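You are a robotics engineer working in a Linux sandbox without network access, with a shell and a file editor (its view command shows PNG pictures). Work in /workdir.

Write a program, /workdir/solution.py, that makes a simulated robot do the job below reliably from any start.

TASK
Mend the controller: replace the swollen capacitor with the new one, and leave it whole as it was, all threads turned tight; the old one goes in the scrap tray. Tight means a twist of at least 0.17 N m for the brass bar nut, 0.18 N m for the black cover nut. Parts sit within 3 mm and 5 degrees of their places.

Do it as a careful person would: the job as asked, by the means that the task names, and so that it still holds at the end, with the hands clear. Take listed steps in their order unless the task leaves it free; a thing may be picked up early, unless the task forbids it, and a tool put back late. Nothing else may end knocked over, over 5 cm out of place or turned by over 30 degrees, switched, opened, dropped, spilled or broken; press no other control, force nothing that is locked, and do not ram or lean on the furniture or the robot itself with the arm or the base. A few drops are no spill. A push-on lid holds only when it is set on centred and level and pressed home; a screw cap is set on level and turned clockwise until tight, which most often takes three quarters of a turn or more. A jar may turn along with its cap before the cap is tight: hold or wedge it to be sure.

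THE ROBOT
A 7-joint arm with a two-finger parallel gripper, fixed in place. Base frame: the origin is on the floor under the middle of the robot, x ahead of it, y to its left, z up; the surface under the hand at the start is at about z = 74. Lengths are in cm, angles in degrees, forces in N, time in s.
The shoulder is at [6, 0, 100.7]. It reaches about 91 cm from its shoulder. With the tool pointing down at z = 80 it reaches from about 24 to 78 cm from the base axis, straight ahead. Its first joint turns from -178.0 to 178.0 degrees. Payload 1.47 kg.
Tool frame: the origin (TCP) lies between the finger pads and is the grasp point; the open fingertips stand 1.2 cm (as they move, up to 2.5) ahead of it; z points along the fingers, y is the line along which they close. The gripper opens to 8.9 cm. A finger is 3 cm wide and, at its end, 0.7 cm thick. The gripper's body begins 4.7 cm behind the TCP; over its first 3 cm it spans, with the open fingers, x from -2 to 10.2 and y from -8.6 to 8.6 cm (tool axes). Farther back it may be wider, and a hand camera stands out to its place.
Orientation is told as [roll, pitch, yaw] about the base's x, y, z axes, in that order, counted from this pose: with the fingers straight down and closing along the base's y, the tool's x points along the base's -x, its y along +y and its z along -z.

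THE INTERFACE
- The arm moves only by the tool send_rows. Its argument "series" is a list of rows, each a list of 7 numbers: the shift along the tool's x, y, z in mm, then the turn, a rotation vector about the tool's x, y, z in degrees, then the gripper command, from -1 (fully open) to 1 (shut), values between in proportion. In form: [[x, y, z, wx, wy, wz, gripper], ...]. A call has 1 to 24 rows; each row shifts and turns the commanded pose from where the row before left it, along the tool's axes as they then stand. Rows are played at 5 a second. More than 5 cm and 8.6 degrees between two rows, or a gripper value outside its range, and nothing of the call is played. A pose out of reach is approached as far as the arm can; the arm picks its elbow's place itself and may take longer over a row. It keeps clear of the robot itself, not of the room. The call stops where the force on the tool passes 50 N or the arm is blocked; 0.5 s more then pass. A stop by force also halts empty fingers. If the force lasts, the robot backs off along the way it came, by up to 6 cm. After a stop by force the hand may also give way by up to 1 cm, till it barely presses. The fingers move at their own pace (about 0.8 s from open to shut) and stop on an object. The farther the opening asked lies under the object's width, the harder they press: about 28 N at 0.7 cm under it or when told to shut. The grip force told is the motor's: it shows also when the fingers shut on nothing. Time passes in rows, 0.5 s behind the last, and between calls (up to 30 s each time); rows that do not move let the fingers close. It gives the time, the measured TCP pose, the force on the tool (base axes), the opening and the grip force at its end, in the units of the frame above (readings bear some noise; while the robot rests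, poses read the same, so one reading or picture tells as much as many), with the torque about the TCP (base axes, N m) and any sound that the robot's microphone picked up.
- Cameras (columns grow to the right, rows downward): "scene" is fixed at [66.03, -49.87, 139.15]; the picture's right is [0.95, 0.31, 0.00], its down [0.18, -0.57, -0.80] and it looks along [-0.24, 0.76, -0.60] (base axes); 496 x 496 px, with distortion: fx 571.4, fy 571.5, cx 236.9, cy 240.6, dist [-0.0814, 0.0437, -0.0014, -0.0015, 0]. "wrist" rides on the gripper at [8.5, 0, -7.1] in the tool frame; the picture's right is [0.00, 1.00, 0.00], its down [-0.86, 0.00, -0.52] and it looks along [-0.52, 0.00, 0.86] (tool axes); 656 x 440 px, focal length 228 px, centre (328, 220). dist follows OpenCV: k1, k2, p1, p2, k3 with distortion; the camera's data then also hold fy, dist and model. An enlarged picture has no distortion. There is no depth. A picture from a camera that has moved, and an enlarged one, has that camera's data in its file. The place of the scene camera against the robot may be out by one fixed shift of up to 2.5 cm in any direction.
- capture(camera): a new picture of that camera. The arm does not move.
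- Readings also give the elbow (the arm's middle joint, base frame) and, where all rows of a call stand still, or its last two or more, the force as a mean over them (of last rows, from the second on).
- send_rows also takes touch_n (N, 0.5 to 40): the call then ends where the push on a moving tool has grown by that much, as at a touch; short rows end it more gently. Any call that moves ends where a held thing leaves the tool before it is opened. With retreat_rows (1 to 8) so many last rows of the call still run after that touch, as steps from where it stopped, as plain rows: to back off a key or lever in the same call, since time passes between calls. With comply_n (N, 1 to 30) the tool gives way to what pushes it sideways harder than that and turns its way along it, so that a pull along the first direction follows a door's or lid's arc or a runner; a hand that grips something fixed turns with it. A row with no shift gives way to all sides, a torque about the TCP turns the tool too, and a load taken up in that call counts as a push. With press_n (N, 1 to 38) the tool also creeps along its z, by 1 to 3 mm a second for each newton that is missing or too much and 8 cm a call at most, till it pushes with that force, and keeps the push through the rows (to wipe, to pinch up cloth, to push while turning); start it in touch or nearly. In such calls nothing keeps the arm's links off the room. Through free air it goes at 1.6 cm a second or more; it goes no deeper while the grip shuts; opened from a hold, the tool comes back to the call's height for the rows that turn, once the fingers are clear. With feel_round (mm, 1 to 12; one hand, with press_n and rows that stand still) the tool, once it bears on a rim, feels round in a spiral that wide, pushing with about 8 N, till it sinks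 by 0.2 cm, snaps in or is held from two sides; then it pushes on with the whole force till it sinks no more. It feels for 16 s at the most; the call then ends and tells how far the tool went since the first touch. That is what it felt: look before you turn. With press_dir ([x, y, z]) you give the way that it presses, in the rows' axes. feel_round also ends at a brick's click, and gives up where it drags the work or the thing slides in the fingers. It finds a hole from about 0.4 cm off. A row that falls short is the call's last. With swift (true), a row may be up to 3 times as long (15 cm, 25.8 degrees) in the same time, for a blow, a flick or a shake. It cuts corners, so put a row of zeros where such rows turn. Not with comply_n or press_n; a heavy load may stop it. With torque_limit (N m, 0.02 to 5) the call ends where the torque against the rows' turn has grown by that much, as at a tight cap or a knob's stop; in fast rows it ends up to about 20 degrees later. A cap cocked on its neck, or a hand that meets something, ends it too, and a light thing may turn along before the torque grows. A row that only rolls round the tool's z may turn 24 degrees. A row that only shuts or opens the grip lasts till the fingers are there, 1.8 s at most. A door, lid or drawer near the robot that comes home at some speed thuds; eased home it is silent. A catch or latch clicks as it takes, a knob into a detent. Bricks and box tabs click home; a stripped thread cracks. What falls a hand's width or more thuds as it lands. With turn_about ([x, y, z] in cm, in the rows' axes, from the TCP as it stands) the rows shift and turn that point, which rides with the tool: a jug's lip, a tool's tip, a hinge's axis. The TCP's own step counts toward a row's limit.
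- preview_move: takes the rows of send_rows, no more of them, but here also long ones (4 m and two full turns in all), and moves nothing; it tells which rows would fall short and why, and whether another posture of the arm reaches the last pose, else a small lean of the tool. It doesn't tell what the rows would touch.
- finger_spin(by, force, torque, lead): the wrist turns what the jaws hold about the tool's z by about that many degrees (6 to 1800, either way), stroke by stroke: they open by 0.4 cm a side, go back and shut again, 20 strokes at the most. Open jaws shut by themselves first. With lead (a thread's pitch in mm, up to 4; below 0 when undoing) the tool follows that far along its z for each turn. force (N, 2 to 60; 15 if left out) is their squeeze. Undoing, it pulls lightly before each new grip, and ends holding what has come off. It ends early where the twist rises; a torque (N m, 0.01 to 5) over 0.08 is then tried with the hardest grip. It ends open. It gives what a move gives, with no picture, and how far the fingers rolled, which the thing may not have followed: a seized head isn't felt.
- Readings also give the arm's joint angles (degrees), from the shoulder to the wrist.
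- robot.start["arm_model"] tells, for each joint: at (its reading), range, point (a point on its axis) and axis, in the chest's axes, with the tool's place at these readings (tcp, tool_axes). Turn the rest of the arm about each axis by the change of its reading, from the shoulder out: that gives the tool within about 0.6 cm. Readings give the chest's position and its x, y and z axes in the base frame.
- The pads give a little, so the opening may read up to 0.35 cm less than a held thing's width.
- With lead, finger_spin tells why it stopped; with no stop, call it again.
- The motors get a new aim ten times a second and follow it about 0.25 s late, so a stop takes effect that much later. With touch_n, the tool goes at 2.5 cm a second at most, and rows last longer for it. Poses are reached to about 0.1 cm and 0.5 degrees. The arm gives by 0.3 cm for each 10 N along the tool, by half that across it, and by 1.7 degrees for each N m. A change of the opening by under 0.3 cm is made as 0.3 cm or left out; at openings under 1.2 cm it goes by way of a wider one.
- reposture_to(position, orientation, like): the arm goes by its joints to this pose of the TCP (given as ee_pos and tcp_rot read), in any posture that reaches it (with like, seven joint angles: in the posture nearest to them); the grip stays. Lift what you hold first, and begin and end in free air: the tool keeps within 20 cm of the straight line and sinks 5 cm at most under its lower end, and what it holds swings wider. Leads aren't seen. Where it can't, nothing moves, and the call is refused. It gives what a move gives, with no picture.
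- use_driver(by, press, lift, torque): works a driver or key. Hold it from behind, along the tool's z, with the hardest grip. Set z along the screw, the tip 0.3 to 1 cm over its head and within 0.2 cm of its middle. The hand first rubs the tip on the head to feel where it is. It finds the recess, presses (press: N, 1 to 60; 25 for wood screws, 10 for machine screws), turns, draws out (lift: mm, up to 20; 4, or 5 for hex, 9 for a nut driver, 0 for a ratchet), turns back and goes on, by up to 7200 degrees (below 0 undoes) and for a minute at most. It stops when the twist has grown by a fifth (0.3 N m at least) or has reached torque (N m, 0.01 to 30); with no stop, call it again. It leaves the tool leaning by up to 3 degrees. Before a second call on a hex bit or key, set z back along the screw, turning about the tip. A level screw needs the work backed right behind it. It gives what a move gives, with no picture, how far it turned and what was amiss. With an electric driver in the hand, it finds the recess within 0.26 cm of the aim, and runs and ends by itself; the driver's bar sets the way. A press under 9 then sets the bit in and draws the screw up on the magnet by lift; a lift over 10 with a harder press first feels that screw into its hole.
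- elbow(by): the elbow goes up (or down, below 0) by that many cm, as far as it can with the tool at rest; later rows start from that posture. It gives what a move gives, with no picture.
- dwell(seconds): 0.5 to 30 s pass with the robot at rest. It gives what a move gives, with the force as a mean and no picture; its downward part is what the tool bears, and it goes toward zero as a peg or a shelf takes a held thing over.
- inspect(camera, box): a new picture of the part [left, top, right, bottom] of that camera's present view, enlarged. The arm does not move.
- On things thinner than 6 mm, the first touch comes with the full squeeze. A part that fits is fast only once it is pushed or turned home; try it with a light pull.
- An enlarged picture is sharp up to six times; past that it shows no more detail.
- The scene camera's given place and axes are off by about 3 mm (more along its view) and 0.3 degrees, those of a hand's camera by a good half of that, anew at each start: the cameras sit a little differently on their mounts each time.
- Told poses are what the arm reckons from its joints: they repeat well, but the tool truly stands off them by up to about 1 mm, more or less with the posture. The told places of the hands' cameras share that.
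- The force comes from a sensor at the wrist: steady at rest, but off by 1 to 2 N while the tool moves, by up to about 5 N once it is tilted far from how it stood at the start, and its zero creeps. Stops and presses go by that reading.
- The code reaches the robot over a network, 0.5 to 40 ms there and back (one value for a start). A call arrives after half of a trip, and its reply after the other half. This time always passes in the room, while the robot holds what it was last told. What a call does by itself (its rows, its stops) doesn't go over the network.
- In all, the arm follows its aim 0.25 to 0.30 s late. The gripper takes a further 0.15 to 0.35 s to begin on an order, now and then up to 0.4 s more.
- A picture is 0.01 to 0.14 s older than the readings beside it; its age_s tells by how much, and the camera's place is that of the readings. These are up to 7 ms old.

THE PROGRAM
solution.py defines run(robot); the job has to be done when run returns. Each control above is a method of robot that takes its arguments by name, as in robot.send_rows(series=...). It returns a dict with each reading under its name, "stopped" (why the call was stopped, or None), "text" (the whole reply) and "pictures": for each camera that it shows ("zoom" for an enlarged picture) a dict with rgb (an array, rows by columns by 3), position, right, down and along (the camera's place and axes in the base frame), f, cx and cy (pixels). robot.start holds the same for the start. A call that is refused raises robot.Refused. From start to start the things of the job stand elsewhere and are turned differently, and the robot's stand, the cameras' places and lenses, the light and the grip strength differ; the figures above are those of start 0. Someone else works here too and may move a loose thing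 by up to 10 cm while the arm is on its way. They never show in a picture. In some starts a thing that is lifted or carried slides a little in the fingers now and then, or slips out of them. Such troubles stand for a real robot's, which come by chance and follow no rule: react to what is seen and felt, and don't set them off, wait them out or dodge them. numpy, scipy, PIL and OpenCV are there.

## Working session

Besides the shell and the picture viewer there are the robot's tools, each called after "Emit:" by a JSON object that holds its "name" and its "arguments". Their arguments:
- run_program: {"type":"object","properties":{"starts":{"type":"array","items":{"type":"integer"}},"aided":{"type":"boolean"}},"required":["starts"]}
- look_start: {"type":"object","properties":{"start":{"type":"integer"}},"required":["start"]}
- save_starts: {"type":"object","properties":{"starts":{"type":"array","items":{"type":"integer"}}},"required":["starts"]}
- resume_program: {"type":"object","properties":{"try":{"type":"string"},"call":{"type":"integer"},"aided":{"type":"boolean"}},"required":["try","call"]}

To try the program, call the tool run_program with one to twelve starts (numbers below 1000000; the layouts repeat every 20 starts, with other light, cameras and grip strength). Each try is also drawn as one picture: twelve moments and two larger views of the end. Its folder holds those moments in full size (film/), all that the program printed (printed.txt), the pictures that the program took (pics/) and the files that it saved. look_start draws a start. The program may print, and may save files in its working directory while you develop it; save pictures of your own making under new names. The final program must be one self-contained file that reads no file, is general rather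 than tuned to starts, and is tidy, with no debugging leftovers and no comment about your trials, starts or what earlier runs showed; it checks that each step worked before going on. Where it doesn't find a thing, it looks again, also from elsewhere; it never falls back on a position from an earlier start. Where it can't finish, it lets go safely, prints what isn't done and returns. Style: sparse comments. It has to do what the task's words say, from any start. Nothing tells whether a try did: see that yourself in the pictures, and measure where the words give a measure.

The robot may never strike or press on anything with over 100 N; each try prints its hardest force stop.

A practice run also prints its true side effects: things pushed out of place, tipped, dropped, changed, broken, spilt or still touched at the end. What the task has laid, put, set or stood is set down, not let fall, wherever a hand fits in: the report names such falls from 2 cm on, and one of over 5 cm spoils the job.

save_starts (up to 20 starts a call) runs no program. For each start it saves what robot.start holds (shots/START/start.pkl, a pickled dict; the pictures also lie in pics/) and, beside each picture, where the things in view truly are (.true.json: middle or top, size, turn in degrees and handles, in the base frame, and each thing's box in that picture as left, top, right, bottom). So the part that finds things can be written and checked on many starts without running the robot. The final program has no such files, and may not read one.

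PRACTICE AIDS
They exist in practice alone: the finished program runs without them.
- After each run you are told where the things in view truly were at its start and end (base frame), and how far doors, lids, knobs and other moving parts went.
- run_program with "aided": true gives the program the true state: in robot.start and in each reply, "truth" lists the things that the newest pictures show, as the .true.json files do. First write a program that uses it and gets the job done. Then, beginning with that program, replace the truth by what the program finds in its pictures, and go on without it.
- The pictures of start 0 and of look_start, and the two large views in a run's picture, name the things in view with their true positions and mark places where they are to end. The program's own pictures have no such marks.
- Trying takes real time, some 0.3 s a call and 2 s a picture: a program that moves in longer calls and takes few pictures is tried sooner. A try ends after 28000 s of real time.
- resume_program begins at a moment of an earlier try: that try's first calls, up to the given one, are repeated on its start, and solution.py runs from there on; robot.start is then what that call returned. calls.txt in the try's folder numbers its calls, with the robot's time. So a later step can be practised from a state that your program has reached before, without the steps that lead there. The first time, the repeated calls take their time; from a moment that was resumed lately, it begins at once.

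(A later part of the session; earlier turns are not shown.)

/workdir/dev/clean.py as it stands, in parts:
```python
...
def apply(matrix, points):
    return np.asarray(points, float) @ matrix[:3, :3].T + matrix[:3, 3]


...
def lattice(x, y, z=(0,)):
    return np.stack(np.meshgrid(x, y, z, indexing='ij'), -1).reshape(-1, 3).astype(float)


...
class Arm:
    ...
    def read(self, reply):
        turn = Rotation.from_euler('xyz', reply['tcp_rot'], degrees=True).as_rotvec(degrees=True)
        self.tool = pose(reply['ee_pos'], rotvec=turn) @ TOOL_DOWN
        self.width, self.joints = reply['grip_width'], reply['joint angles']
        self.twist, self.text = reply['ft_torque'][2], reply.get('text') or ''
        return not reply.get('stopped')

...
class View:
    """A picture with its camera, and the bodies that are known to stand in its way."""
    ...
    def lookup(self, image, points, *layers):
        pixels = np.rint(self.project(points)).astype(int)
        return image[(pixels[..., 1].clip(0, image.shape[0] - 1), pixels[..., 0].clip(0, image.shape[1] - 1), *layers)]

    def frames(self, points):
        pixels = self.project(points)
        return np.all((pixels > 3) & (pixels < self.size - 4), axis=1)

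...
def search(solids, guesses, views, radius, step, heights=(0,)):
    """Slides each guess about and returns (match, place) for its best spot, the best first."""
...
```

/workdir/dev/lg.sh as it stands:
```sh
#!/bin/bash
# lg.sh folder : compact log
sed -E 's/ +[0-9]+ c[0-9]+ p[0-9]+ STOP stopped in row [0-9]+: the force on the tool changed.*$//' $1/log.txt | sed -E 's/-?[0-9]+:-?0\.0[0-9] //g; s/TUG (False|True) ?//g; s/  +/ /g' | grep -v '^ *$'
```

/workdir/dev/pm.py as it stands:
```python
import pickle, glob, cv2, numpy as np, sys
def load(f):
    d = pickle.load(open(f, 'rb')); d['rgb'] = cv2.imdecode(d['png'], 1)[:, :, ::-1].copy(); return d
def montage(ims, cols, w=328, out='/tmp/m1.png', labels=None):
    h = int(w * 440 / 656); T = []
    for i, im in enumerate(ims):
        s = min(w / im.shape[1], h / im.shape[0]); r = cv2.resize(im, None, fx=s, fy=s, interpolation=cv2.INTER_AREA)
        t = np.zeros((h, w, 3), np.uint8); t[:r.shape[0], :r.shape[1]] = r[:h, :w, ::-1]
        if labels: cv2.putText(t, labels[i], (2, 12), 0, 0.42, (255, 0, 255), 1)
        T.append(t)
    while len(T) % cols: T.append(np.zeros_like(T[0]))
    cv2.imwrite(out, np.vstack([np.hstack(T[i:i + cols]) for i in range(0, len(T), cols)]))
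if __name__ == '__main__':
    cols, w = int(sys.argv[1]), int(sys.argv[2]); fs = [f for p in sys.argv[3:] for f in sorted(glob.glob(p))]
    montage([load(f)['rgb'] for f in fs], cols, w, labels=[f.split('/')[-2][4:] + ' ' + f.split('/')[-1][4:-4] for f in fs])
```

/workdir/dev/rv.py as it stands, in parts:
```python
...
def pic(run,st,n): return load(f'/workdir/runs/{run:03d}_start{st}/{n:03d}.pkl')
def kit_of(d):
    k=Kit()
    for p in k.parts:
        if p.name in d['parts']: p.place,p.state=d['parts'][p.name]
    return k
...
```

View /tmp/m1.png

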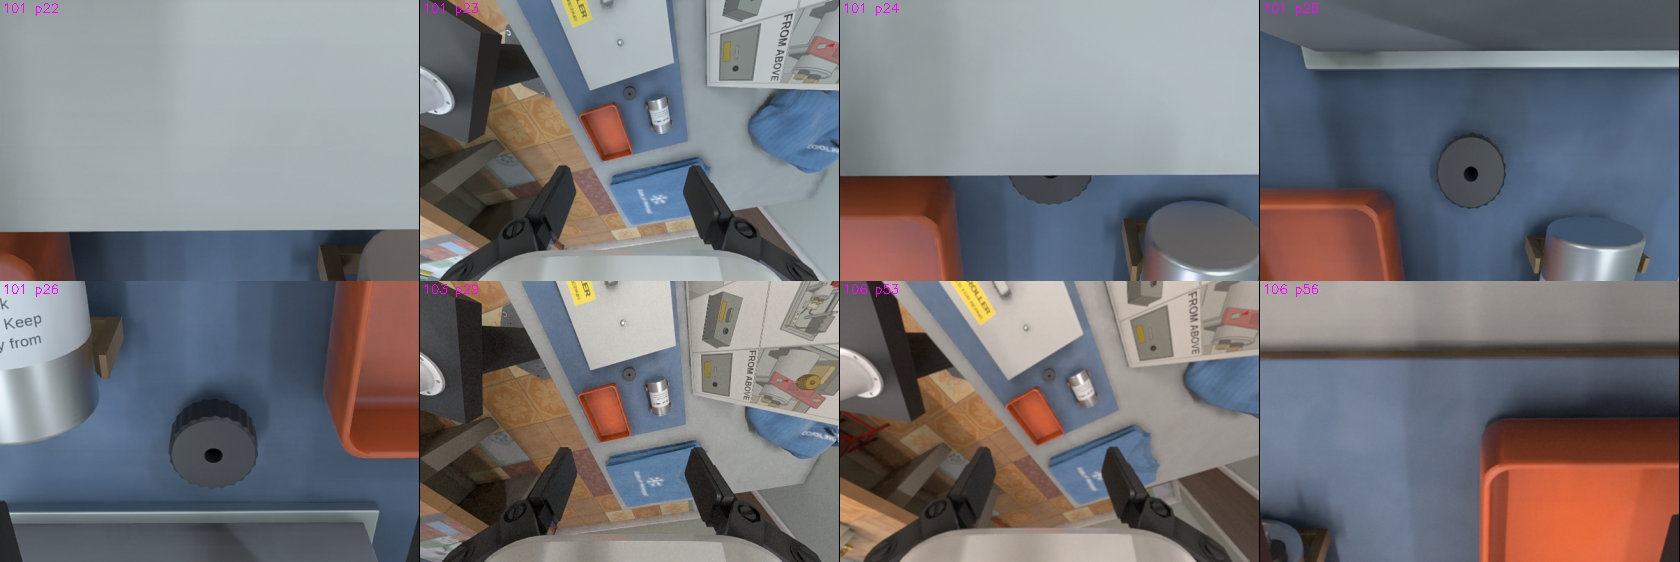

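```bash
cd /workdir; dev/lg.sh runs/024_start108 | sed -n '/INJECT/,$p' | grep -v examine | head -34 | cut -c1-240; for s in 106 110 114; do echo == $s; dev/lg.sh runs/024_start$s | grep -v examine | sed -n '1,/finding the things/p' | cut -c1-220 | head -20; done
```

```text
 807 c481 p76 INJECT drop ('swollen capacitor', False) 9 13
 813 c485 p76 TROUBLE the swollen capacitor slipped out < scrap locate spot view_of travel go play
 818 c489 p77 candidates swollen capacitor [[56.5, 27.5, 81.9], [46.5, 18.9, 80.7], [94.9, -8.5, 77.2], [95.5, -7.9, 77.2], [81.0, -18.6, 77.2], [29.5, 21.1, 77.2], [81.9, -0.4, 77.2]] [8s]
 836 c498 p80 accept swollen capacitor True [0.83 0.83 0.82 0.81 0.81 0.81 0.79 0.77 0.73 0.73 0.71 0.65] att 0 at [23.16 4.47 2.59] yaw -90.4 tilt 0 | err [-0.01 16.14 -0.11] dyaw -0.0 ttilt 90 
 858 c502 p81 accept swollen capacitor True [0.84] att 0 at [23.1 4.47 2.59] yaw -90.1 tilt 0 | err [-0.07 16.14 -0.11] dyaw 0.2 ttilt 90 
 867 c507 p81 take swollen capacitor w 4.48 [21.95 4.47 3.79] yaw -0 tilt 0 off [-0.04 -0.02 -0.05] 
 873 c511 p82 accept scrap tray True [0.75] att 0 at [ 24.12 -10.52 1.87] yaw -179.9 tilt 0 | err [-0.4 0.11 0.17] dyaw -0.6 ttilt 0 
 878 c515 p83 check_hold swollen capacitor 0.69 hold [-0.58 -0.01 1.33] at [ 24.81 -10.45 7.09] yaw -89.8 tilt 0 | err [1.65 1.22 4.39] dyaw 0.5 ttilt 90 
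 881 c518 p83 lower True [-0.06 0.01 4.01] F [0.7, -0.4, 0.3] [ 23.55 -10.46 8.17] yaw 0 tilt 0 
 882 c520 p84 check_hold swollen capacitor 0.66 hold [-0.6 0.02 1.36] at [ 24.7 -10.52 6.81] yaw -89.8 tilt 0 | err [1.54 1.15 4.21] dyaw 0.5 ttilt 90 
 885 c524 p85 check_hold swollen capacitor 0.67 hold [-0.61 0.03 1.37] at [ 24.79 -10.95 7.32] yaw -89.8 tilt 0 | err [1.57 0.94 4.62] dyaw 0.5 ttilt 90 
 889 c527 p85 lower True [ 0.01 -0.03 4.05] F [0.3, -0.5, 0.5] [ 23.48 -11.07 8.25] yaw 0 tilt 0 
 890 c529 p86 check_hold swollen capacitor 0.66 hold [-0.61 0. 1.35] at [ 24.68 -11.05 6.91] yaw -89.8 tilt 0 | err [1.46 0.84 4.31] dyaw 0.6 ttilt 90 
 893 c533 p87 check_hold swollen capacitor 0.67 hold [-0.62 -0. 1.37] at [ 24.75 -10.1 7.29] yaw -90.3 tilt 0 | err [1.58 1.56 4.59] dyaw 0.1 ttilt 90 
 897 c536 p87 lower True [-0.14 0.05 3.75] F [0.7, -0.2, 0.7] [23.54 -9.88 7.95] yaw 0 tilt 0 
 898 c538 p88 check_hold swollen capacitor 0.66 hold [-0.61 0. 1.34] at [24.69 -9.98 6.62] yaw -89.8 tilt 0 | err [1.53 1.83 4.02] dyaw 0.6 ttilt 90 
 898 c538 p88 TROUBLE the swollen capacitor did not go down to its place < <module> run run attempt scrap set_down
 905 c542 p89 check_hold swollen capacitor 0.64 hold [-0.61 0. 1.34] at [-20.36 -11.94 7.98] yaw -89.8 tilt 1 | err [-43.51 0.01 5.28] dyaw 0.5 ttilt 90 
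 910 c544 p89 STOP stopped in row 20: the force on the tool passed its limit at 50 N (the readings are from after the stop); the commanded pose is now the measured one [0.5, -0.5, -0.8]
 912 c545 p89 lower True [ 0. -0.13 1.35] F [0.1, -1.1, -0.7] [-21.73 -12.01 4.96] yaw 0 tilt 0 
 913 c547 p90 check_hold swollen capacitor 0.65 hold [-0.56 0.04 1.33] at [-20.49 -12.03 3.58] yaw -89.8 tilt 0 | err [-43.64 -0.08 0.88] dyaw 0.5 ttilt 90 
 917 c551 p91 check_hold swollen capacitor 0.65 hold [-0.58 -0.01 1.36] at [-22.34 -12. 8.01] yaw -89.9 tilt 0 | err [-45.49 -0.05 5.31] dyaw 0.5 ttilt 90 
 924 c554 p91 lower True [-0.01 -0.01 1.37] F [0.2, -0.8, -0.1] [-23.59 -11.99 4.99] yaw 0 tilt 0 
 925 c556 p92 check_hold swollen capacitor 0.65 hold [-0.55 0.01 1.34] at [-22.43 -11.98 3.64] yaw -90.1 tilt 0 | err [-45.58 -0.03 0.94] dyaw 0.3 ttilt 90 
 931 c561 p93 check_hold swollen capacitor 0.66 hold [-0.57 -0. 1.34] at [-20.36 -14.01 4.31] yaw -90.0 tilt 0 | err [-43.51 -2.06 1.61] dyaw 0.4 ttilt 90 
 937 c565 p93 lower True [-0.03 -0.01 -0.21] F [0.4, -1.2, 1.3] [-21.57 -13.97 3.4 ] yaw 0 tilt 0 
 938 c567 p94 check_hold swollen capacitor 0.64 hold [-0.59 0.02 1.31] at [-20.38 -13.96 2.09] yaw -90.1 tilt 0 | err [-43.53 -2.01 -0.61] dyaw 0.3 ttilt 90 
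 946 c573 p95 candidates swollen capacitor [[47.5, 73.1, 102.2], [-5.9, 31.1, 77.2], [43.6, 18.0, 80.7], [29.6, 21.0, 77.2], [0.9, 45.6, 77.2], [1.9, 56.4, 77.2], [10.0, -12.4, 77.2], [80.9, -0.9, 77.2]] [7s]
 968 c582 p98 accept swollen capacitor False [0. 0. 0. 0. 0. 0. 0. 0. 0. 0. 0. 0.] att 0 at [-15.19 32.15 27.26] yaw 29.2 tilt 0 | err [-38.33 44.1 24.56] dyaw 29.5 ttilt 90 
 988 c592 p101 accept swollen capacitor False [0.2 0.19 0.19 0.18 0.18 0.17 0.17 0.17 0.16 0.15 0. 0. ] att 90 at [-27.43 -34.85 2.26] yaw -67.0 tilt 90 | err [-50.57 -22.9 -0.44] dyaw 23.4 ttilt 90 
 1015 c601 p104 accept swollen capacitor True [0.58 0.58 0.57 0.54 0.41 0.4 0.4 0.4 0.39 0.38 0.38 0.37] att 30 at [ 20.21 -12.67 1.73] yaw 179.8 tilt 34 | err [-2.93 -0.72 -0.97] dyaw 0.1 ttilt 90 
 1039 c605 p105 accept swollen capacitor True [0.44] att 30 at [ 19.75 -12.7 1.73] yaw 178.7 tilt 34 | err [-3.39 -0.75 -0.97] dyaw -1.0 ttilt 90 
 1049 c610 p105 TROUBLE the hand met something < attempt scrap pick take glide
 1055 c615 p106 candidates swollen capacitor [[46.5, 16.6, 80.7], [43.1, 34.4, 77.7], [30.4, 12.0, 77.2], [28.6, -19.0, 77.2], [24.1, 23.1, 77.2], [75.1, -19.0, 77.2], [78.1, -18.6, 77.2], [24.9, 20.5, 77.2]] [8s]
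== 106
 5 c4 p2 candidates cover [[46.2, 25.5, 74.9], [80.1, 40.2, 74.9], [4.1, 21.6, 74.9], [7.7, 95.6, 74.9], [-12.7, 89.3, 74.9], [38.4, -3.8, 74.9], [41.3, 70.5, 74.9], [39.0, 91.7, 74.9]] 
 11 c8 p3 candidates cover [[46.9, 23.3, 74.9], [90.3, 21.7, 74.9], [23.2, -15.8, 74.9], [70.4, 25.7, 74.9], [19.8, -18.8, 74.9], [19.7, 1.9, 74.9], [37.1, 14.1, 74.9]] 
 24 c17 p6 accept cover True [0.61 0.61] att 0 at [-0. -0. 6.2] yaw 0.0 tilt 0 | err [ 0.27 -0.2 0. ] dyaw -0.4 ttilt 0 
 33 c21 p7 calibrate [ 0.25 0.09 -0. ] 0.57 
 44 c31 p10 candidates scrap tray [[54.5, -2.0, 74.9], [-4.6, -17.2, 74.9], [-8.9, -22.4, 74.9], [39.1, -69.4, 74.9]] 
 56 c40 p13 accept scrap tray True [0.86 0.86] att 0 at [ 24.43 -10.57 1.55] yaw -180.0 tilt 0 | err [ 0.2 -0.26 -0.15] dyaw -0.4 ttilt 0 
 63 c43 p14 candidates new capacitor [[23.6, -26.9, 77.2], [22.9, -28.6, 77.2], [39.0, -60.9, 77.2], [78.1, -39.1, 77.2], [26.0, 18.1, 77.2], [40.0, 2.1, 77.2]] [8s]
 91 c54 p17 accept new capacitor False [0.15 0.15 0.15 0.14 0.14 0.14 0.14 0.14 0.14 0.13 0.13 0.13] att 0 at [ 22.51 -51.04 2.26] yaw -167.4 tilt 0 | err [ -0.33 -55.73 -0.34] dyaw 12.2 ttilt 90 
 121 c63 p20 accept new capacitor False [0.15 0.14 0.14 0.14 0.14 0.14 0.14 0.14 0.14 0.14 0.13 0.13] att 0 at [ 23.75 -51.88 2.26] yaw -59.2 tilt 0 | err [ 0.91 -56.57 -0.34] dyaw 30.4 ttilt 90 
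 150 c72 p23 accept new capacitor False [0. 0. 0. 0. 0. 0. 0. 0. 0. 0. 0. 0.] att 90 at [ 57.58 -61.91 2.26] yaw 132.5 tilt 90 | err [ 34.74 -66.61 -0.34] dyaw 42.1 ttilt 90 
 167 c76 p24 candidates new capacitor [[89.1, 26.9, 102.2], [94.5, -2.6, 77.2], [17.6, 27.5, 77.2], [32.1, 11.0, 77.2], [35.6, 7.5, 77.2], [3.9, -89.4, 77.2], [0.6, -12.9, 77.2], [81.6, -18.6, 77.2]] [8s]
 191 c85 p27 accept new capacitor False [0. 0. 0. 0. 0. 0. 0. 0. 0. 0. 0. 0.] att 90 at [26.22 34.3 27.26] yaw -83.2 tilt 90 | err [ 3.38 29.6 24.66] dyaw 6.3 ttilt 90 
 214 c95 p30 accept new capacitor False [0.23 0.23 0.23 0.23 0.22 0.22 0.21 0.21 0.2 0.17 0.16 0.14] att 90 at [51.91 18.59 2.26] yaw -95.3 tilt 90 | err [29.07 13.89 -0.34] dyaw -5.7 ttilt 90 
 243 c104 p33 accept new capacitor False [0.31 0.31 0.31 0.31 0.31 0.3 0.3 0.3 0.3 0.27 0.21 0.15] att 0 at [-22.92 -18.87 2.26] yaw 84.5 tilt 0 | err [-45.75 -23.57 -0.34] dyaw -5.9 ttilt 90 
 264 c107 p34 candidates new capacitor [[33.4, -6.0, 77.2], [71.1, -38.9, 77.2], [65.6, -32.9, 77.2], [40.6, -72.4, 77.2], [77.1, -41.1, 77.2], [81.1, -20.5, 77.2]] [7s]
 284 c117 p37 accept new capacitor False [0.14 0.14 0.06 0. 0. 0. 0. 0. 0. 0. 0. 0. ] att 90 at [ 12.88 -29.84 2.26] yaw 144.6 tilt 90 | err [ -9.96 -34.53 -0.34] dyaw -35.9 ttilt 90 
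 312 c126 p40 accept new capacitor False [0.28 0.26 0.26 0.26 0.25 0.24 0.24 0.24 0.24 0.24 0.23 0.22] att 0 at [ 62.87 -22.28 2.26] yaw 0.9 tilt 0 | err [ 40.03 -26.98 -0.34] dyaw 0.4 ttilt 90 
 343 c135 p43 accept new capacitor False [0.25 0.24 0.23 0.23 0.22 0.22 0.2 0.2 0.2 0.2 0.18 0. ] att 90 at [ 54.73 -22.42 2.26] yaw 0.9 tilt 90 | err [ 31.9 -27.11 -0.34] dyaw 0.4 ttilt 90 
 366 c139 p44 candidates new capacitor [[34.9, 27.0, 77.7], [19.1, 51.0, 77.2], [8.6, -16.1, 77.2], [14.9, 47.4, 77.2], [35.4, 8.1, 77.2], [7.0, 29.0, 77.2], [18.1, 26.9, 77.2], [26.5, 16.6, 77.2]] [9s]
 386 c148 p47 accept new capacitor True [0.54 0.54 0.53 0.52 0.49 0.44 0.36 0.32 0.27 0.24 0. 0. ] att -60 at [-9.55 -5.49 2.13] yaw -0.7 tilt 60 | err [-32.38 -10.18 -0.47] dyaw -1.2 ttilt 90 
== 110
 4 c4 p2 candidates cover [[48.2, 25.5, 74.9], [48.0, 25.3, 74.9], [11.9, 95.4, 74.9], [39.8, -15.8, 74.9], [56.2, 69.4, 74.9], [59.0, 75.6, 74.9], [29.4, -5.9, 74.9], [40.9, 57.8, 74.9]] 
 10 c8 p3 candidates cover [[48.5, 24.3, 74.9], [82.5, 36.1, 74.9], [73.8, -25.0, 74.9], [24.7, -14.5, 74.9], [22.3, -16.7, 74.9], [12.4, 1.7, 74.9], [70.3, -20.9, 74.9], [6.0, -25.7, 74.9]] 
 23 c17 p6 accept cover True [0.75 0.75] att 0 at [-0. 0. 6.2] yaw 0.0 tilt 0 | err [0.04 0.06 0. ] dyaw 0.2 ttilt 0 
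 32 c21 p7 calibrate [-0.12 0.02 0.14] 0.58 
 43 c31 p10 candidates scrap tray [[56.5, -0.9, 74.9], [3.6, -13.9, 74.9], [45.4, -67.4, 74.9]] 
 56 c40 p13 accept scrap tray True [0.9 0.9] att 0 at [ 24.49 -10.67 1.42] yaw 179.8 tilt 0 | err [ 0.03 -0.04 -0.28] dyaw 0.1 ttilt 0 
 62 c43 p14 candidates new capacitor [[66.9, 10.1, 77.2], [26.1, -24.9, 77.2], [25.4, -26.1, 77.2], [27.6, 20.0, 77.2], [78.1, -40.0, 77.2], [41.0, -58.4, 77.2], [-29.9, -90.4, 77.2], [-32.6, -94.1, 77.2]] [9s]
 86 c53 p17 accept new capacitor True [0.83 0.83 0.83 0.83 0.83 0.82 0.71 0.71 0.69 0.69 0.65 0.65] att 0 at [23.11 4.42 2.4 ] yaw -90.4 tilt 0 | err [-0.01 0.05 -0.2 ] dyaw -0.2 ttilt 90 
 86 c53 p17 attempt =========== finding the things True [32s]
== 114
 2 c3 p2 candidates cover [[53.3, 39.5, 74.9], [53.8, 39.4, 74.9], [81.8, 64.9, 74.9], [45.2, -9.3, 74.9], [25.7, 89.9, 74.9], [49.0, -0.4, 74.9], [15.3, 26.8, 74.9], [26.7, 10.0, 74.9]] 
 6 c7 p3 candidates cover [[51.8, 35.5, 74.9], [29.2, -2.9, 74.9], [26.1, -5.0, 74.9], [96.2, 36.4, 74.9], [26.5, 34.4, 74.9], [31.2, 22.2, 74.9], [33.3, 9.3, 74.9], [41.1, -46.4, 74.9]] 
 19 c16 p6 accept cover True [0.68 0.68] att 0 at [-0. -0. 6.2] yaw 0.0 tilt 0 | err [-0.13 -0.35 0. ] dyaw 0.5 ttilt 0 
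 28 c20 p7 calibrate [ 0.04 0.22 -0.17] 0.59 
 40 c30 p10 candidates scrap tray [[60.4, 10.3, 74.9], [47.1, -59.4, 74.9]] 
 52 c39 p13 accept scrap tray True [0.91 0.91] att 0 at [ 24.48 -10.4 1.38] yaw 180.0 tilt 0 | err [-0.1 -0.21 -0.32] dyaw 0.5 ttilt 0 
 58 c42 p14 candidates new capacitor [[70.4, 21.6, 77.2], [70.6, 21.4, 77.2], [35.9, 14.5, 77.2], [27.1, 24.4, 77.2], [35.4, 25.6, 77.2], [89.4, -10.4, 77.2], [81.6, -28.0, 77.2]] [9s]
 80 c52 p17 accept new capacitor True [0.85 0.84 0.84 0.84 0.83 0.83 0.79 0.79 0.71 0.7 0.68 0.68] att 0 at [23.16 4.75 2.42] yaw -90.1 tilt 0 | err [-0.07 -0. -0.18] dyaw 0.4 ttilt 90 
 80 c52 p17 attempt =========== finding the things True [32s]
```

```bash
cd /workdir; cat > /tmp/t3.py <<'E'
exec(open('/workdir/dev/rv.py').read())
import re
def hsv(c): return cv2.cvtColor(np.float32(c).reshape(1,1,3)/255,cv2.COLOR_RGB2HSV)[0,0]
ims=[];L=[]
for run,st in [(23,0),(23,5)]+[(24,s) for s in (101,102,103,104,106,107,108,109,110,112,114,117)]:
    log=open(f'/workdir/runs/{run:03d}_start{st}/log.txt').read()
    n=int(re.search(r'p(\d+) calibrate',log).group(1))
    out=[]
    for m in (n-4,n-2,n,n+2):
        d=pic(run,st,m); k=kit_of(pic(run,st,n)); v=View(d)
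        P=apply(k.cover.place,lattice(np.linspace(-9,9,10),np.linspace(2,7,5),[9])); P=P[v.frames(P)]
        out.append(np.median(v.lookup(v.rgb,P),0))
    ch=k.chassis.place
    lab=np.median(v.lookup(v.rgb,apply(ch,lattice(np.linspace(21,24,7),np.linspace(3.5,5.5,5),[4.7]))),0)
    board=np.median(v.lookup(v.rgb,apply(ch,lattice(np.linspace(0,14,7),np.linspace(-16,-11,5)))),0)
    g=out[-1].mean()/out[-1]
    print(st,*out,'label',hsv(lab),hsv(lab*g),'board',hsv(board),hsv(board*g))
    ims.append(v.rgb);L.append(str(st))
montage(ims,5,336,labels=L)
E
OMP_NUM_THREADS=1 python /tmp/t3.py
```

```text
Traceback (most recent call last):
  File "/tmp/t3.py", line 1, in <module>
    exec(open('/workdir/dev/rv.py').read())
    ~~~~^^^^^^^^^^^^^^^^^^^^^^^^^^^^^^^^^^^
  File "<string>", line 27, in <module>
IndexError: list index out of range
```

View /tmp/m1.png

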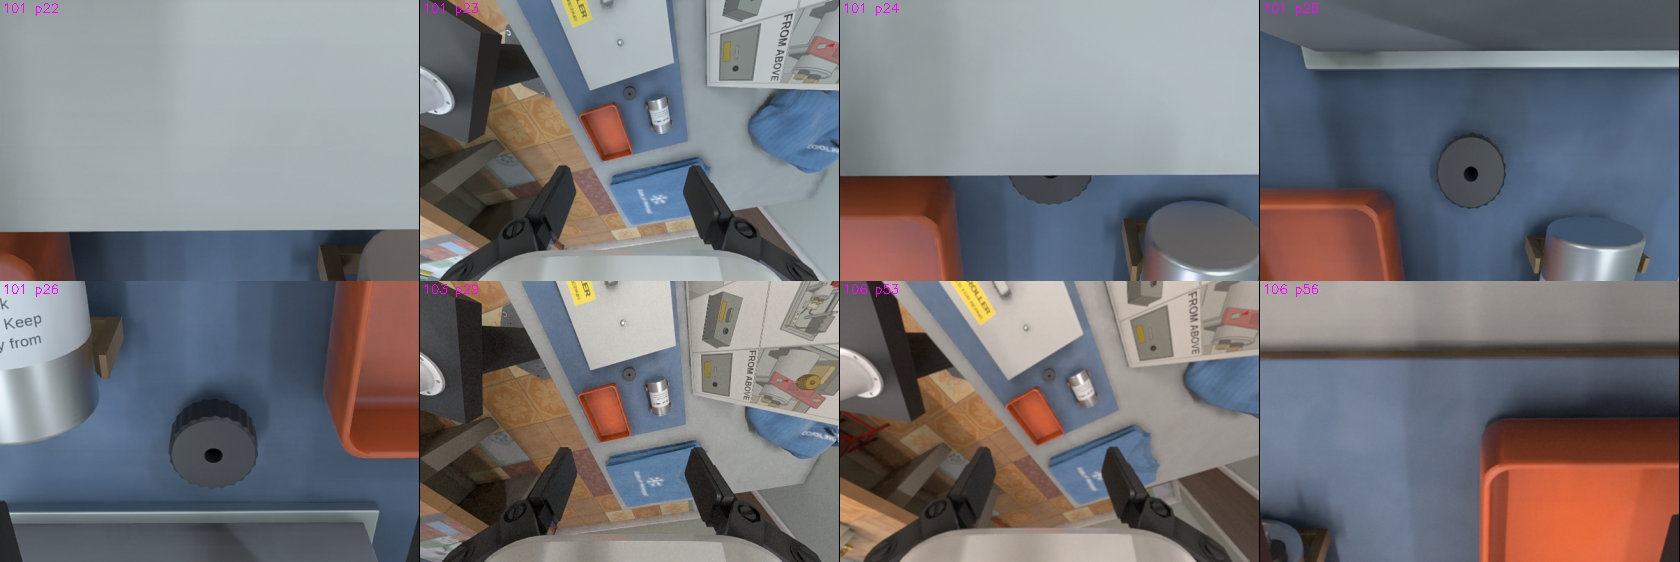

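```bash
cd /workdir && cat dev/a_head.py dev/b_arm.py dev/c_shape.py dev/d_parts.py
```

```text
"""Replaces the swollen capacitor of the controller and closes the controller again.

Lengths are in cm and angles in degrees. Poses are 4 x 4 matrices in the robot's base frame.
"""
from contextlib import suppress
from functools import cached_property, partial

import cv2
import numpy as np
from scipy import ndimage
from scipy.spatial.transform import Rotation

UP = np.array([0.0, 0.0, 1.0])
TOOL_DOWN = np.diag([-1.0, 1.0, -1.0, 1.0])
SHOULDER = np.array([6.0, 0.0, 100.7])
LONGEST_SPAN = 63.6
FULL_OPENING = 8.9
BOARD_HEIGHT = 74.9
OUTLOOK_HEIGHT = 106.0
CLEARANCE = 1.5
THREAD_LEAD = 0.1
THREAD_LENGTH = 0.65
LEAST_THREAD_TURN = 1300
MOST_THREAD_TURN = 3600
TIGHT = 0.22
GOOD_MATCH = 0.35
NUDGES = 0.2 * np.array([(0, 0, 0), (1, 0, 0), (-1, 0, 0), (0, 1, 0), (0, -1, 0)])

# Ranges of hue, saturation and brightness.
COLOURS = {
    'yellow': ((30, 64), (0.42, 1), (0.1, 1)),
    'red': ((340, 368), (0.45, 1), (0.1, 1)),
    'orange': ((2, 24), (0.55, 1), (0.15, 1)),
    'black': ((0, 360), (0, 0.3), (0, 0.42)),
    'pale': ((0, 360), (0, 0.24), (0.25, 1)),
    'blue': ((195, 230), (0.2, 0.65), (0.15, 1)),
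}


class Trouble(Exception):
    """A step did not work and may be tried again."""


def pose(xyz=(0, 0, 0), yaw=0.0, rotvec=None):
    matrix = np.eye(4)
    matrix[:3, :3] = Rotation.from_rotvec((0, 0, yaw) if rotvec is None else rotvec, degrees=True).as_matrix()
    matrix[:3, 3] = xyz
    return matrix


def inverse(matrix):
    return np.linalg.inv(matrix)


def apply(matrix, points):
    return np.asarray(points, float) @ matrix[:3, :3].T + matrix[:3, 3]


def shifted(matrix, by):
    return pose(by) @ matrix


def turned(matrix, rotvec):
    """Turns a pose about its own origin by a rotation vector in base axes."""
    return pose(matrix[:3, 3], rotvec=rotvec) @ shifted(matrix, -matrix[:3, 3])


def tipped(angle):
    return pose(rotvec=(0, angle, 0))


def at_height(matrix, z):
    return shifted(matrix, (0, 0, z - matrix[2, 3]))


def rotvec_of(matrix):
    return Rotation.from_matrix(matrix[:3, :3]).as_rotvec(degrees=True)


def yaw_of(matrix):
    return np.degrees(np.arctan2(-matrix[0, 1], matrix[1, 1]))


def tilt_of(matrix):
    return np.degrees(np.arccos(np.clip(matrix[2, 2], -1, 1)))


def distance(a, b):
    return np.linalg.norm(a[:3, 3] - b[:3, 3])


def wrap(angle, period=360.0):
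    return (angle + period / 2) % period - period / 2


def unit(vectors):
    return vectors / np.maximum(np.linalg.norm(vectors, axis=-1, keepdims=True), 1e-9)


def lattice(x, y, z=(0,)):
    return np.stack(np.meshgrid(x, y, z, indexing='ij'), -1).reshape(-1, 3).astype(float)


def steps(radius, step):
    return step * np.arange(-round(radius / step), round(radius / step) + 1)


def pointing_down(xyz, yaw):
    return pose(xyz, yaw) @ TOOL_DOWN


def forearm_span(tool):
    """The least distance from the shoulder to the wrist's bend at this pose."""
    x, y, z = apply(inverse(tool), SHOULDER)
    return np.hypot(np.hypot(x, y) - 7.6, z + 24.7)


def within_reach(tool):
    while forearm_span(tool) > LONGEST_SPAN:
        tool = shifted(tool, 0.1 * unit((SHOULDER - tool[:3, 3]) * (1, 1, 0)))
    return tool


def bearing(place):
    x, y, _ = place[:3, 3] - SHOULDER
    return np.degrees(np.arctan2(y, x))


def wrist_at(tool):
    """The last joint's angle with the arm in its plain posture."""
    return wrap(bearing(tool) - yaw_of(tool) - 180)


class Arm:
    """Turns goal poses into rows."""

    def __init__(self, robot):
        self.robot = robot
        self.read(robot.start)
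        self.opening = self.width

    def read(self, reply):
        turn = Rotation.from_euler('xyz', reply['tcp_rot'], degrees=True).as_rotvec(degrees=True)
        self.tool = pose(reply['ee_pos'], rotvec=turn) @ TOOL_DOWN
        self.width, self.joints = reply['grip_width'], reply['joint angles']
        self.twist, self.text = reply['ft_torque'][2], reply.get('text') or ''
        return not reply.get('stopped')

    def row(self, change=np.eye(4)):
        command = np.clip(1 - 2 * self.opening / FULL_OPENING, -1, 1)
        return [float(value) for value in (*change[:3, 3] * 10, *rotvec_of(change), command)]

    def play(self, rows, **options):
        """Sends the rows and tells whether all of them were played."""
        return all(self.read(self.robot.send_rows(series=rows[first:first + 24], **options))
                   for first in range(0, len(rows), 24))

    def turn_to(self, goal):
        """The change of yaw that gets to the goal without passing the last joint's stop."""
        turn = wrap(yaw_of(goal) - yaw_of(self.tool))
        return turn + 360 * round((self.joints[6] - wrist_at(goal) - turn) / 360)

    def path(self, goal, step):
        start = self.tool
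        turn, shift = self.turn_to(goal), goal[:3, 3] - start[:3, 3]
        lean = rotvec_of(pose(yaw=-turn) @ goal @ inverse(start))
        count = int(max(np.linalg.norm(shift) / step, (abs(turn) + np.linalg.norm(lean)) / 8.4)) + 1
        return [within_reach(shifted(turned(turned(start, share * lean), share * turn * UP), share * shift))
                for share in np.arange(1, count + 1) / count]

    def go(self, goal, step=3.0, **options):
        poses = [self.tool, *self.path(goal, step)]
        return self.play([self.row(inverse(a) @ b) for a, b in zip(poses, poses[1:])], **options)

    def feel(self, goal, force, step=0.15):
        """Goes toward the goal; a touch counts once it is felt twice at one spot. Tells whether the way was free."""
        touched = None
        for _ in range(8):
            if self.go(goal, step, touch_n=force):
                return True
            if touched is not None and distance(touched, self.tool) < 0.15:
                break
            touched, step = self.tool, 0.15
        return False

    def roll_rows(self, by, lead=0.0):
        count = int(abs(by) / 23) + 1
        return [self.row(pose((0, 0, lead * by / 360 / count), by / count))] * count

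    def roll(self, by, lead=0.0, **options):
        return self.play(self.roll_rows(by, lead), **options)

    def grip(self, opening):
        self.opening = opening
        self.play([self.row()])

    def rest(self, seconds=0.5):
        self.read(self.robot.dwell(seconds=seconds))

    def untwist(self, yaw):
        """Brings a twisted arm into its plain posture, with the tool pointing down at that yaw."""
        if abs(self.joints[2]) > 15:
            goal = pointing_down(self.tool[:3, 3], yaw)
            like = [float(angle) for angle in (bearing(goal), 0, 0, 100, 0, 80, wrist_at(goal))]
            with suppress(self.robot.Refused):
                self.read(self.robot.reposture_to(
                    position=goal[:3, 3].tolist(), orientation=[0, 0, float(wrap(yaw))], like=like))


class Solid:
    """A prism over a convex outline, with samples of its edges and of its surface."""

    def __init__(self, corners, heights, frame=np.eye(4), colour=None, drawn=True):
        corners = np.c_[corners, np.zeros(len(corners))]
        sides = np.roll(corners, -1, 0) - corners
        outward = unit(np.cross(sides, UP))
        normals = np.vstack([outward, -UP, UP])
        self.normals = normals @ frame[:3, :3].T
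        self.limits = np.r_[(outward * corners).sum(1), -heights[0], heights[1]] + self.normals @ frame[:3, 3]
        self.corners = apply(frame, np.concatenate([corners + z * UP for z in heights]))
        self.colour, self.drawn = colour, drawn

        ends = np.r_[0, np.cumsum(np.linalg.norm(sides, axis=1))]
        count = int(14 * np.sqrt(ends[-1]))
        stations = (np.arange(count) + 0.5) * ends[-1] / count
        side = np.searchsorted(ends, stations) - 1
        along = unit(sides)[side]
        ring = corners[side] + (stations - ends[side])[:, None] * along
        levels = np.linspace(*heights, int(np.ptp(heights) * count / ends[-1]) + 2)[1:-1]
        # An edge sample holds a point, the edge's direction and two normals. It shows if just one faces the eye.
        edges = [np.stack([ring + z * UP, along, along, -along], 1) for z in set(heights)]
        edges += [np.stack([corners + z * UP, 0 * corners + UP, outward, np.roll(outward, 1, 0)], 1) for z in levels]
        self.edges = np.concatenate(edges) @ frame[:3, :3].T
        self.edges[:, 0] += frame[:3, 3]
        inner = (ring + 0.3 * (corners.mean(0) - ring))[::2]
        skin = [inner + z * UP for z in set(heights)] + [ring[::2] + z * UP for z in levels[1::3]]
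        self.skin = apply(frame, np.concatenate(skin))

    def entry(self, starts, ways):
        """The share of each way after which it enters the solid, or infinity."""
        rates = ways @ self.normals.T + 1e-12
        shares = (self.limits - 0.02 - starts @ self.normals.T) / rates
        first = np.where(rates < 0, shares, 0).max(1).clip(0)
        last = np.where(rates > 0, shares, 1).min(1).clip(None, 1)
        return np.where(first < last, first, np.inf)

    def gap(self, points):
        return (points @ self.normals.T - self.limits).max(1)


def block(x, y, z, **options):
    (x0, x1), (y0, y1) = sorted(x), sorted(y)
    return Solid([(x0, y0), (x1, y0), (x1, y1), (x0, y1)], z, **options)


def drum(radius, z, centre=(0, 0), **options):
    angles = np.linspace(0, 2 * np.pi, 48, endpoint=False)
    return Solid(centre + radius * np.c_[np.cos(angles), np.sin(angles)], z, **options)


def first_hit(bodies, starts, ends):
    """How far along each line the first of the bodies, given as (solids, pose), is met."""
    starts, ends = np.broadcast_arrays(starts, ends)
    shares = np.full(len(starts), np.inf)
    for solids, place in bodies:
        local, ways = apply(inverse(place), starts), (ends - starts) @ place[:3, :3]
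        for solid in solids:
            shares = np.minimum(shares, solid.entry(local, ways))
    return shares


def surface(solids):
    return np.concatenate([points for solid in solids for points in (solid.corners, solid.edges[:, 0])])


class Relief:
    """The heights of bodies seen from above, widened by a margin."""

    def __init__(self, bodies, margin):
        heights = np.full((800, 800), BOARD_HEIGHT, np.float32)
        hulls = [apply(place, solid.corners) for solids, place in bodies for solid in solids]
        for hull in sorted(hulls, key=lambda corners: corners[:, 2].max()):
            cv2.fillConvexPoly(heights, cv2.convexHull(self.cells(hull)), hull[:, 2].max())
        self.heights = cv2.dilate(heights, np.ones([2 * round(4 * margin) + 1] * 2, np.uint8))

    @staticmethod
    def cells(points):
        return np.rint(4 * points[..., :2] + 400).astype(np.int32).clip(0, 799)

    def depths(self, points):
        cells = self.cells(points)
        return self.heights[cells[..., 1], cells[..., 0]] - points[..., 2]

    def settle(self, points, place):
        """Raises or lowers a body until it just rests on the relief."""
        return shifted(place, self.depths(apply(place, points)).max() * UP)


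def nut_solids(radius, height, colour):
    top = height / 2
    return [drum(radius, (0.62 - top, top - 0.15)), drum(radius - 0.09, (top, top)), drum(0.32, (top, top)),
            drum(0.8, (-top, 0.5 - top)), drum(0.4, (-top, -top)),
            drum(radius - 0.09, (0.5 - top, top), colour=colour, drawn=False)]


def capacitor_solids():
    along_y = pose(rotvec=(-90, 0, 0))
    cups = [drum(0.62, (4.4, 4.9), (x, 0), frame=along_y, colour='black') for x in (-1.1, 1.1)]
    return [*cups, block((-1.2, 1.2), (4.9, 5.7), (0, 0), drawn=False),
            drum(2.26, (-4.4, 4.4), frame=along_y), drum(2.26, (-2, 2), frame=along_y, colour='pale')]


def walls(x, y, thickness, height):
    return [wall for side in (-1, 1) for wall in (
        block((-x, x), (side * y, side * (y - thickness)), (0, height), drawn=False),
        block((side * x, side * (x - thickness)), (-y, y), (0, height), drawn=False))]


def chassis_solids():
    plate = (-11.6, 11.6), (-8.6, 8.6)
    solids = [block(*plate, (0, 0.52), drawn=False), block(*plate, (0.52, 0.52), colour='pale'),
              block((-9.35, -4.65), (4.35, 6.3), (0.5, 4.6)), block((-8.4, -5.6), (3.5, 7.1), (0.5, 4), drawn=False),
              block((4.6, 9.47), (3.05, 6.55), (0.5, 4.7), colour='black'), block((5.05, 9.13), (4.35, 6.25), (4.7, 4.7)),
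              block((5.04, 9.84), (-6.62, -4.62), (0.5, 1.9)), block((1.1, 3), (-3.58, 0.58), (0.5, 2.3)),
              block((-9.07, -8.63), (-2.7, -0.3), (0.5, 3.9)), *walls(10.7, 7.7, 0.3, 2.0)]
    for centre, shoulder, top in ((5.5, 0), 9.3, 10.37), ((-2.2, -5.7), 5.5, 6.67), ((-2.2, 2.7), 5.5, 6.67):
        solids += [drum(0.48, (0.5, shoulder), centre, drawn=False), drum(0.29, (shoulder, top), centre)]
    return solids


def cover_solids():
    return [block((-11, 11), (-8, 8), (0, 9), drawn=False), block((-11, 11), (-8, 8), (9, 9), colour='pale'),
            block((-7.49, 1.49), (-6.48, -3.12), (9, 9), colour='yellow'), drum(0.45, (9, 9), (5.5, 0)),
            block((-5, 1), (-0.7, 0.7), (9, 11.2), drawn=False)]


def bar_solids():
    return [block((-1.1, 1.1), (-5.51, 5.51), (-1, -0.71), colour='red'),
            block((-0.6, 0.6), (-1.5, 1.5), (-0.7, 1), colour='red', drawn=False),
            drum(0.4, (-0.71, -0.71), (0, -4.2)), drum(0.4, (-0.71, -0.71), (0, 4.2))]


def tray_solids():
    return [block((-7.93, 7.93), (-4.92, 4.92), (3.35, 3.35)), *walls(7.9, 4.9, 0.3, 3.35),
            block((-7.6, 7.6), (-4.6, 4.6), (0, 0.4), colour='orange', drawn=False)]


def cradle_solids():
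    return [block((x - 0.4, x + 0.4), (y - 0.4, y + 0.4), (-2.6, 0.5)) for x in (-2.8, 2.8) for y in (-2.8, 2.8)]


def leaflet_solids():
    """Steps that take in the room in which the leaflet leans, behind the controller."""
    return [block((-25, 40), (12.5 + 0.55 * z, 45), (0, z + 5)) for z in range(0, 25, 5)]


def finger_solids(opening):
    tip = np.interp(opening, [0, 2.4, 3.2, 4.5, 6, 7.5, 8.9], [2.45, 2.53, 2.5, 2.36, 2.14, 1.76, 1.25])
    layers = [(1.31, -0.03, 0.09, 4, 0.28), (1.58, 0.09, 0.71, 4, 0.29), (1.28, 0.71, 1.18, 4, 1.73), (1.7, 0.3, 2.6, 7, 3.3)]
    return [block((-x, x), (side * (opening / 2 + inner), side * (opening / 2 + outer)), (tip - back, tip - front),
                  drawn=back == 4) for side in (-1, 1) for x, inner, outer, back, front in layers]


def hand_points(opening):
    palm = lattice(np.linspace(-2, 10.2, 13), np.linspace(-8.6, 8.6, 18), [-4.7])
    return np.vstack([surface(finger_solids(opening))[::2], palm])


def capacitor_grasp(lean, yaw):
    return pose((0, -0.55, 2.26)) @ tipped(lean) @ pointing_down((0, 0, 1.2), yaw)


class Part:
    """A thing of the job, which is seated, held, parked or astray.

    It can lie at several attitudes, turned about its y axis. For each, symmetry tells the turn about the vertical
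    after which it is the same. Grasps count from its foot, the seat and the parking spot from the chassis.
    """

    def __init__(self, name, solids, seat=None, parking=None, grasps=(), symmetry=None, stroke=0):
        self.name, self.solids, self.seat, self.parking = name, solids, seat, parking
        self.grasps, self.symmetry, self.stroke = grasps, symmetry or {0: 360}, stroke
        self.attitudes, self.points = list(self.symmetry), surface(solids)
        self.size = np.linalg.norm(self.points[:, :2], axis=1).max()
        self.fine_step, self.coarse_step = 0.14 + 0.012 * self.size, 0.18 + 0.05 * self.size
        self.place, self.state = None, 'parked' if seat is None else 'seated'

    @property
    def attitude(self):
        return min(self.attitudes, key=lambda angle: tilt_of(self.place @ tipped(-angle)))

    @property
    def yaws(self):
        return range(0, 360, self.symmetry[self.attitude])

    @property
    def foot(self):
        return self.place @ inverse(self.stance(self.attitude))

    def stance(self, attitude):
        return shifted(tipped(attitude), -apply(tipped(attitude), self.points)[:, 2].min() * UP)

    def lying(self, foot):
        return [foot @ pose(yaw=yaw) @ self.stance(self.attitude) for yaw in self.yaws]

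    def all_round(self, spot, attitude):
        stance = self.stance(attitude)
        return [pose(spot, yaw) @ stance for yaw in np.arange(0, self.symmetry[attitude], min(20, 70 / self.size))]

    def put(self, place):
        """Notes the place; a part that is nearly level is taken to be level."""
        self.place = place
        if tilt_of(self.foot) < min(7, 35 / self.size):
            self.place = pose(place[:3, 3], yaw_of(self.foot)) @ tipped(self.attitude)

    def width(self, hold):
        x, y, z = apply(hold, self.points).T
        return np.ptp(y[(abs(x) < 1.6) & (z < 2.6)])


def nut_part(name, solids, seat, parking, stroke):
    return Part(name, solids, pose(seat), pose(parking), [pointing_down((0, 0, 2.9), yaw) for yaw in (0, 180)],
                {0: 30, 90: 360, 180: 30}, stroke)


def capacitor_part(name):
    grasps = [capacitor_grasp(lean, yaw) for lean in steps(12, 2) for yaw in (90, -90)]
    return Part(name, capacitor_solids(), pose((-4.05, -1.5, 3.2), -90), pose((-21, -12, 0), -90), grasps,
                dict.fromkeys((0, 90, -30, 30, -60, 60), 360))


class Kit:
    """The things of the job and what is known of their places."""

    def __init__(self):
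        self.chassis = Part('chassis', chassis_solids(), pose())
        self.cover = Part('cover', cover_solids(), pose((0, 0, 0.6)), pose((-26, 2, 0)),
                          [pointing_down((-0.7, 0, 11.9), yaw) for yaw in (0, 180)])
        self.bar = Part('clamp bar', bar_solids(), pose((-2.2, -1.5, 6.55)), pose((-6, -13, 0), 90),
                        [pointing_down((0, 0, 3.15), 90)], {0: 180, 106: 360, 180: 180})
        self.cover_nut = nut_part('cover nut', nut_solids(1.6, 2.0, 'black'), (5.5, 0, 10.6), (15.5, -1.5, 0), 240)
        self.bar_nut = nut_part('bar nut', nut_solids(1.25, 1.7, 'yellow'), (-2.2, -5.7, 6.7), (5, -12.5, 0), 84)
        self.old, self.new = capacitor_part('swollen capacitor'), capacitor_part('new capacitor')
        self.new.state = 'parked'
        self.tray = Part('scrap tray', tray_solids(), symmetry={0: 180})
        self.cradle, self.leaflet = Part('cradle', cradle_solids()), Part('leaflet', leaflet_solids())
        self.parts = list(vars(self).values())

    @property
    def controller(self):
        """The part that shows where the controller stands."""
        return self.cover if self.cover.state == 'seated' else self.chassis

    def heading(self, part):
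        """The yaw along the bench."""
        return bearing(part.place) - 90 if self.chassis.place is None else yaw_of(self.chassis.place)

    def seat(self, part):
        return self.chassis.place @ part.seat

    def note(self, part, place):
        part.put(place)
        if part is self.controller:
            chassis = pose((*place[:2, 3], BOARD_HEIGHT), yaw_of(place))
            for other in self.parts:
                if other.state == 'seated':
                    other.place = chassis @ other.seat

    def bodies(self, *without):
        return [(part.solids, part.place) for part in self.parts if part.place is not None and part not in without]

    def relief(self, *without, margin=0.0):
        return Relief(self.bodies(*without), margin)
```

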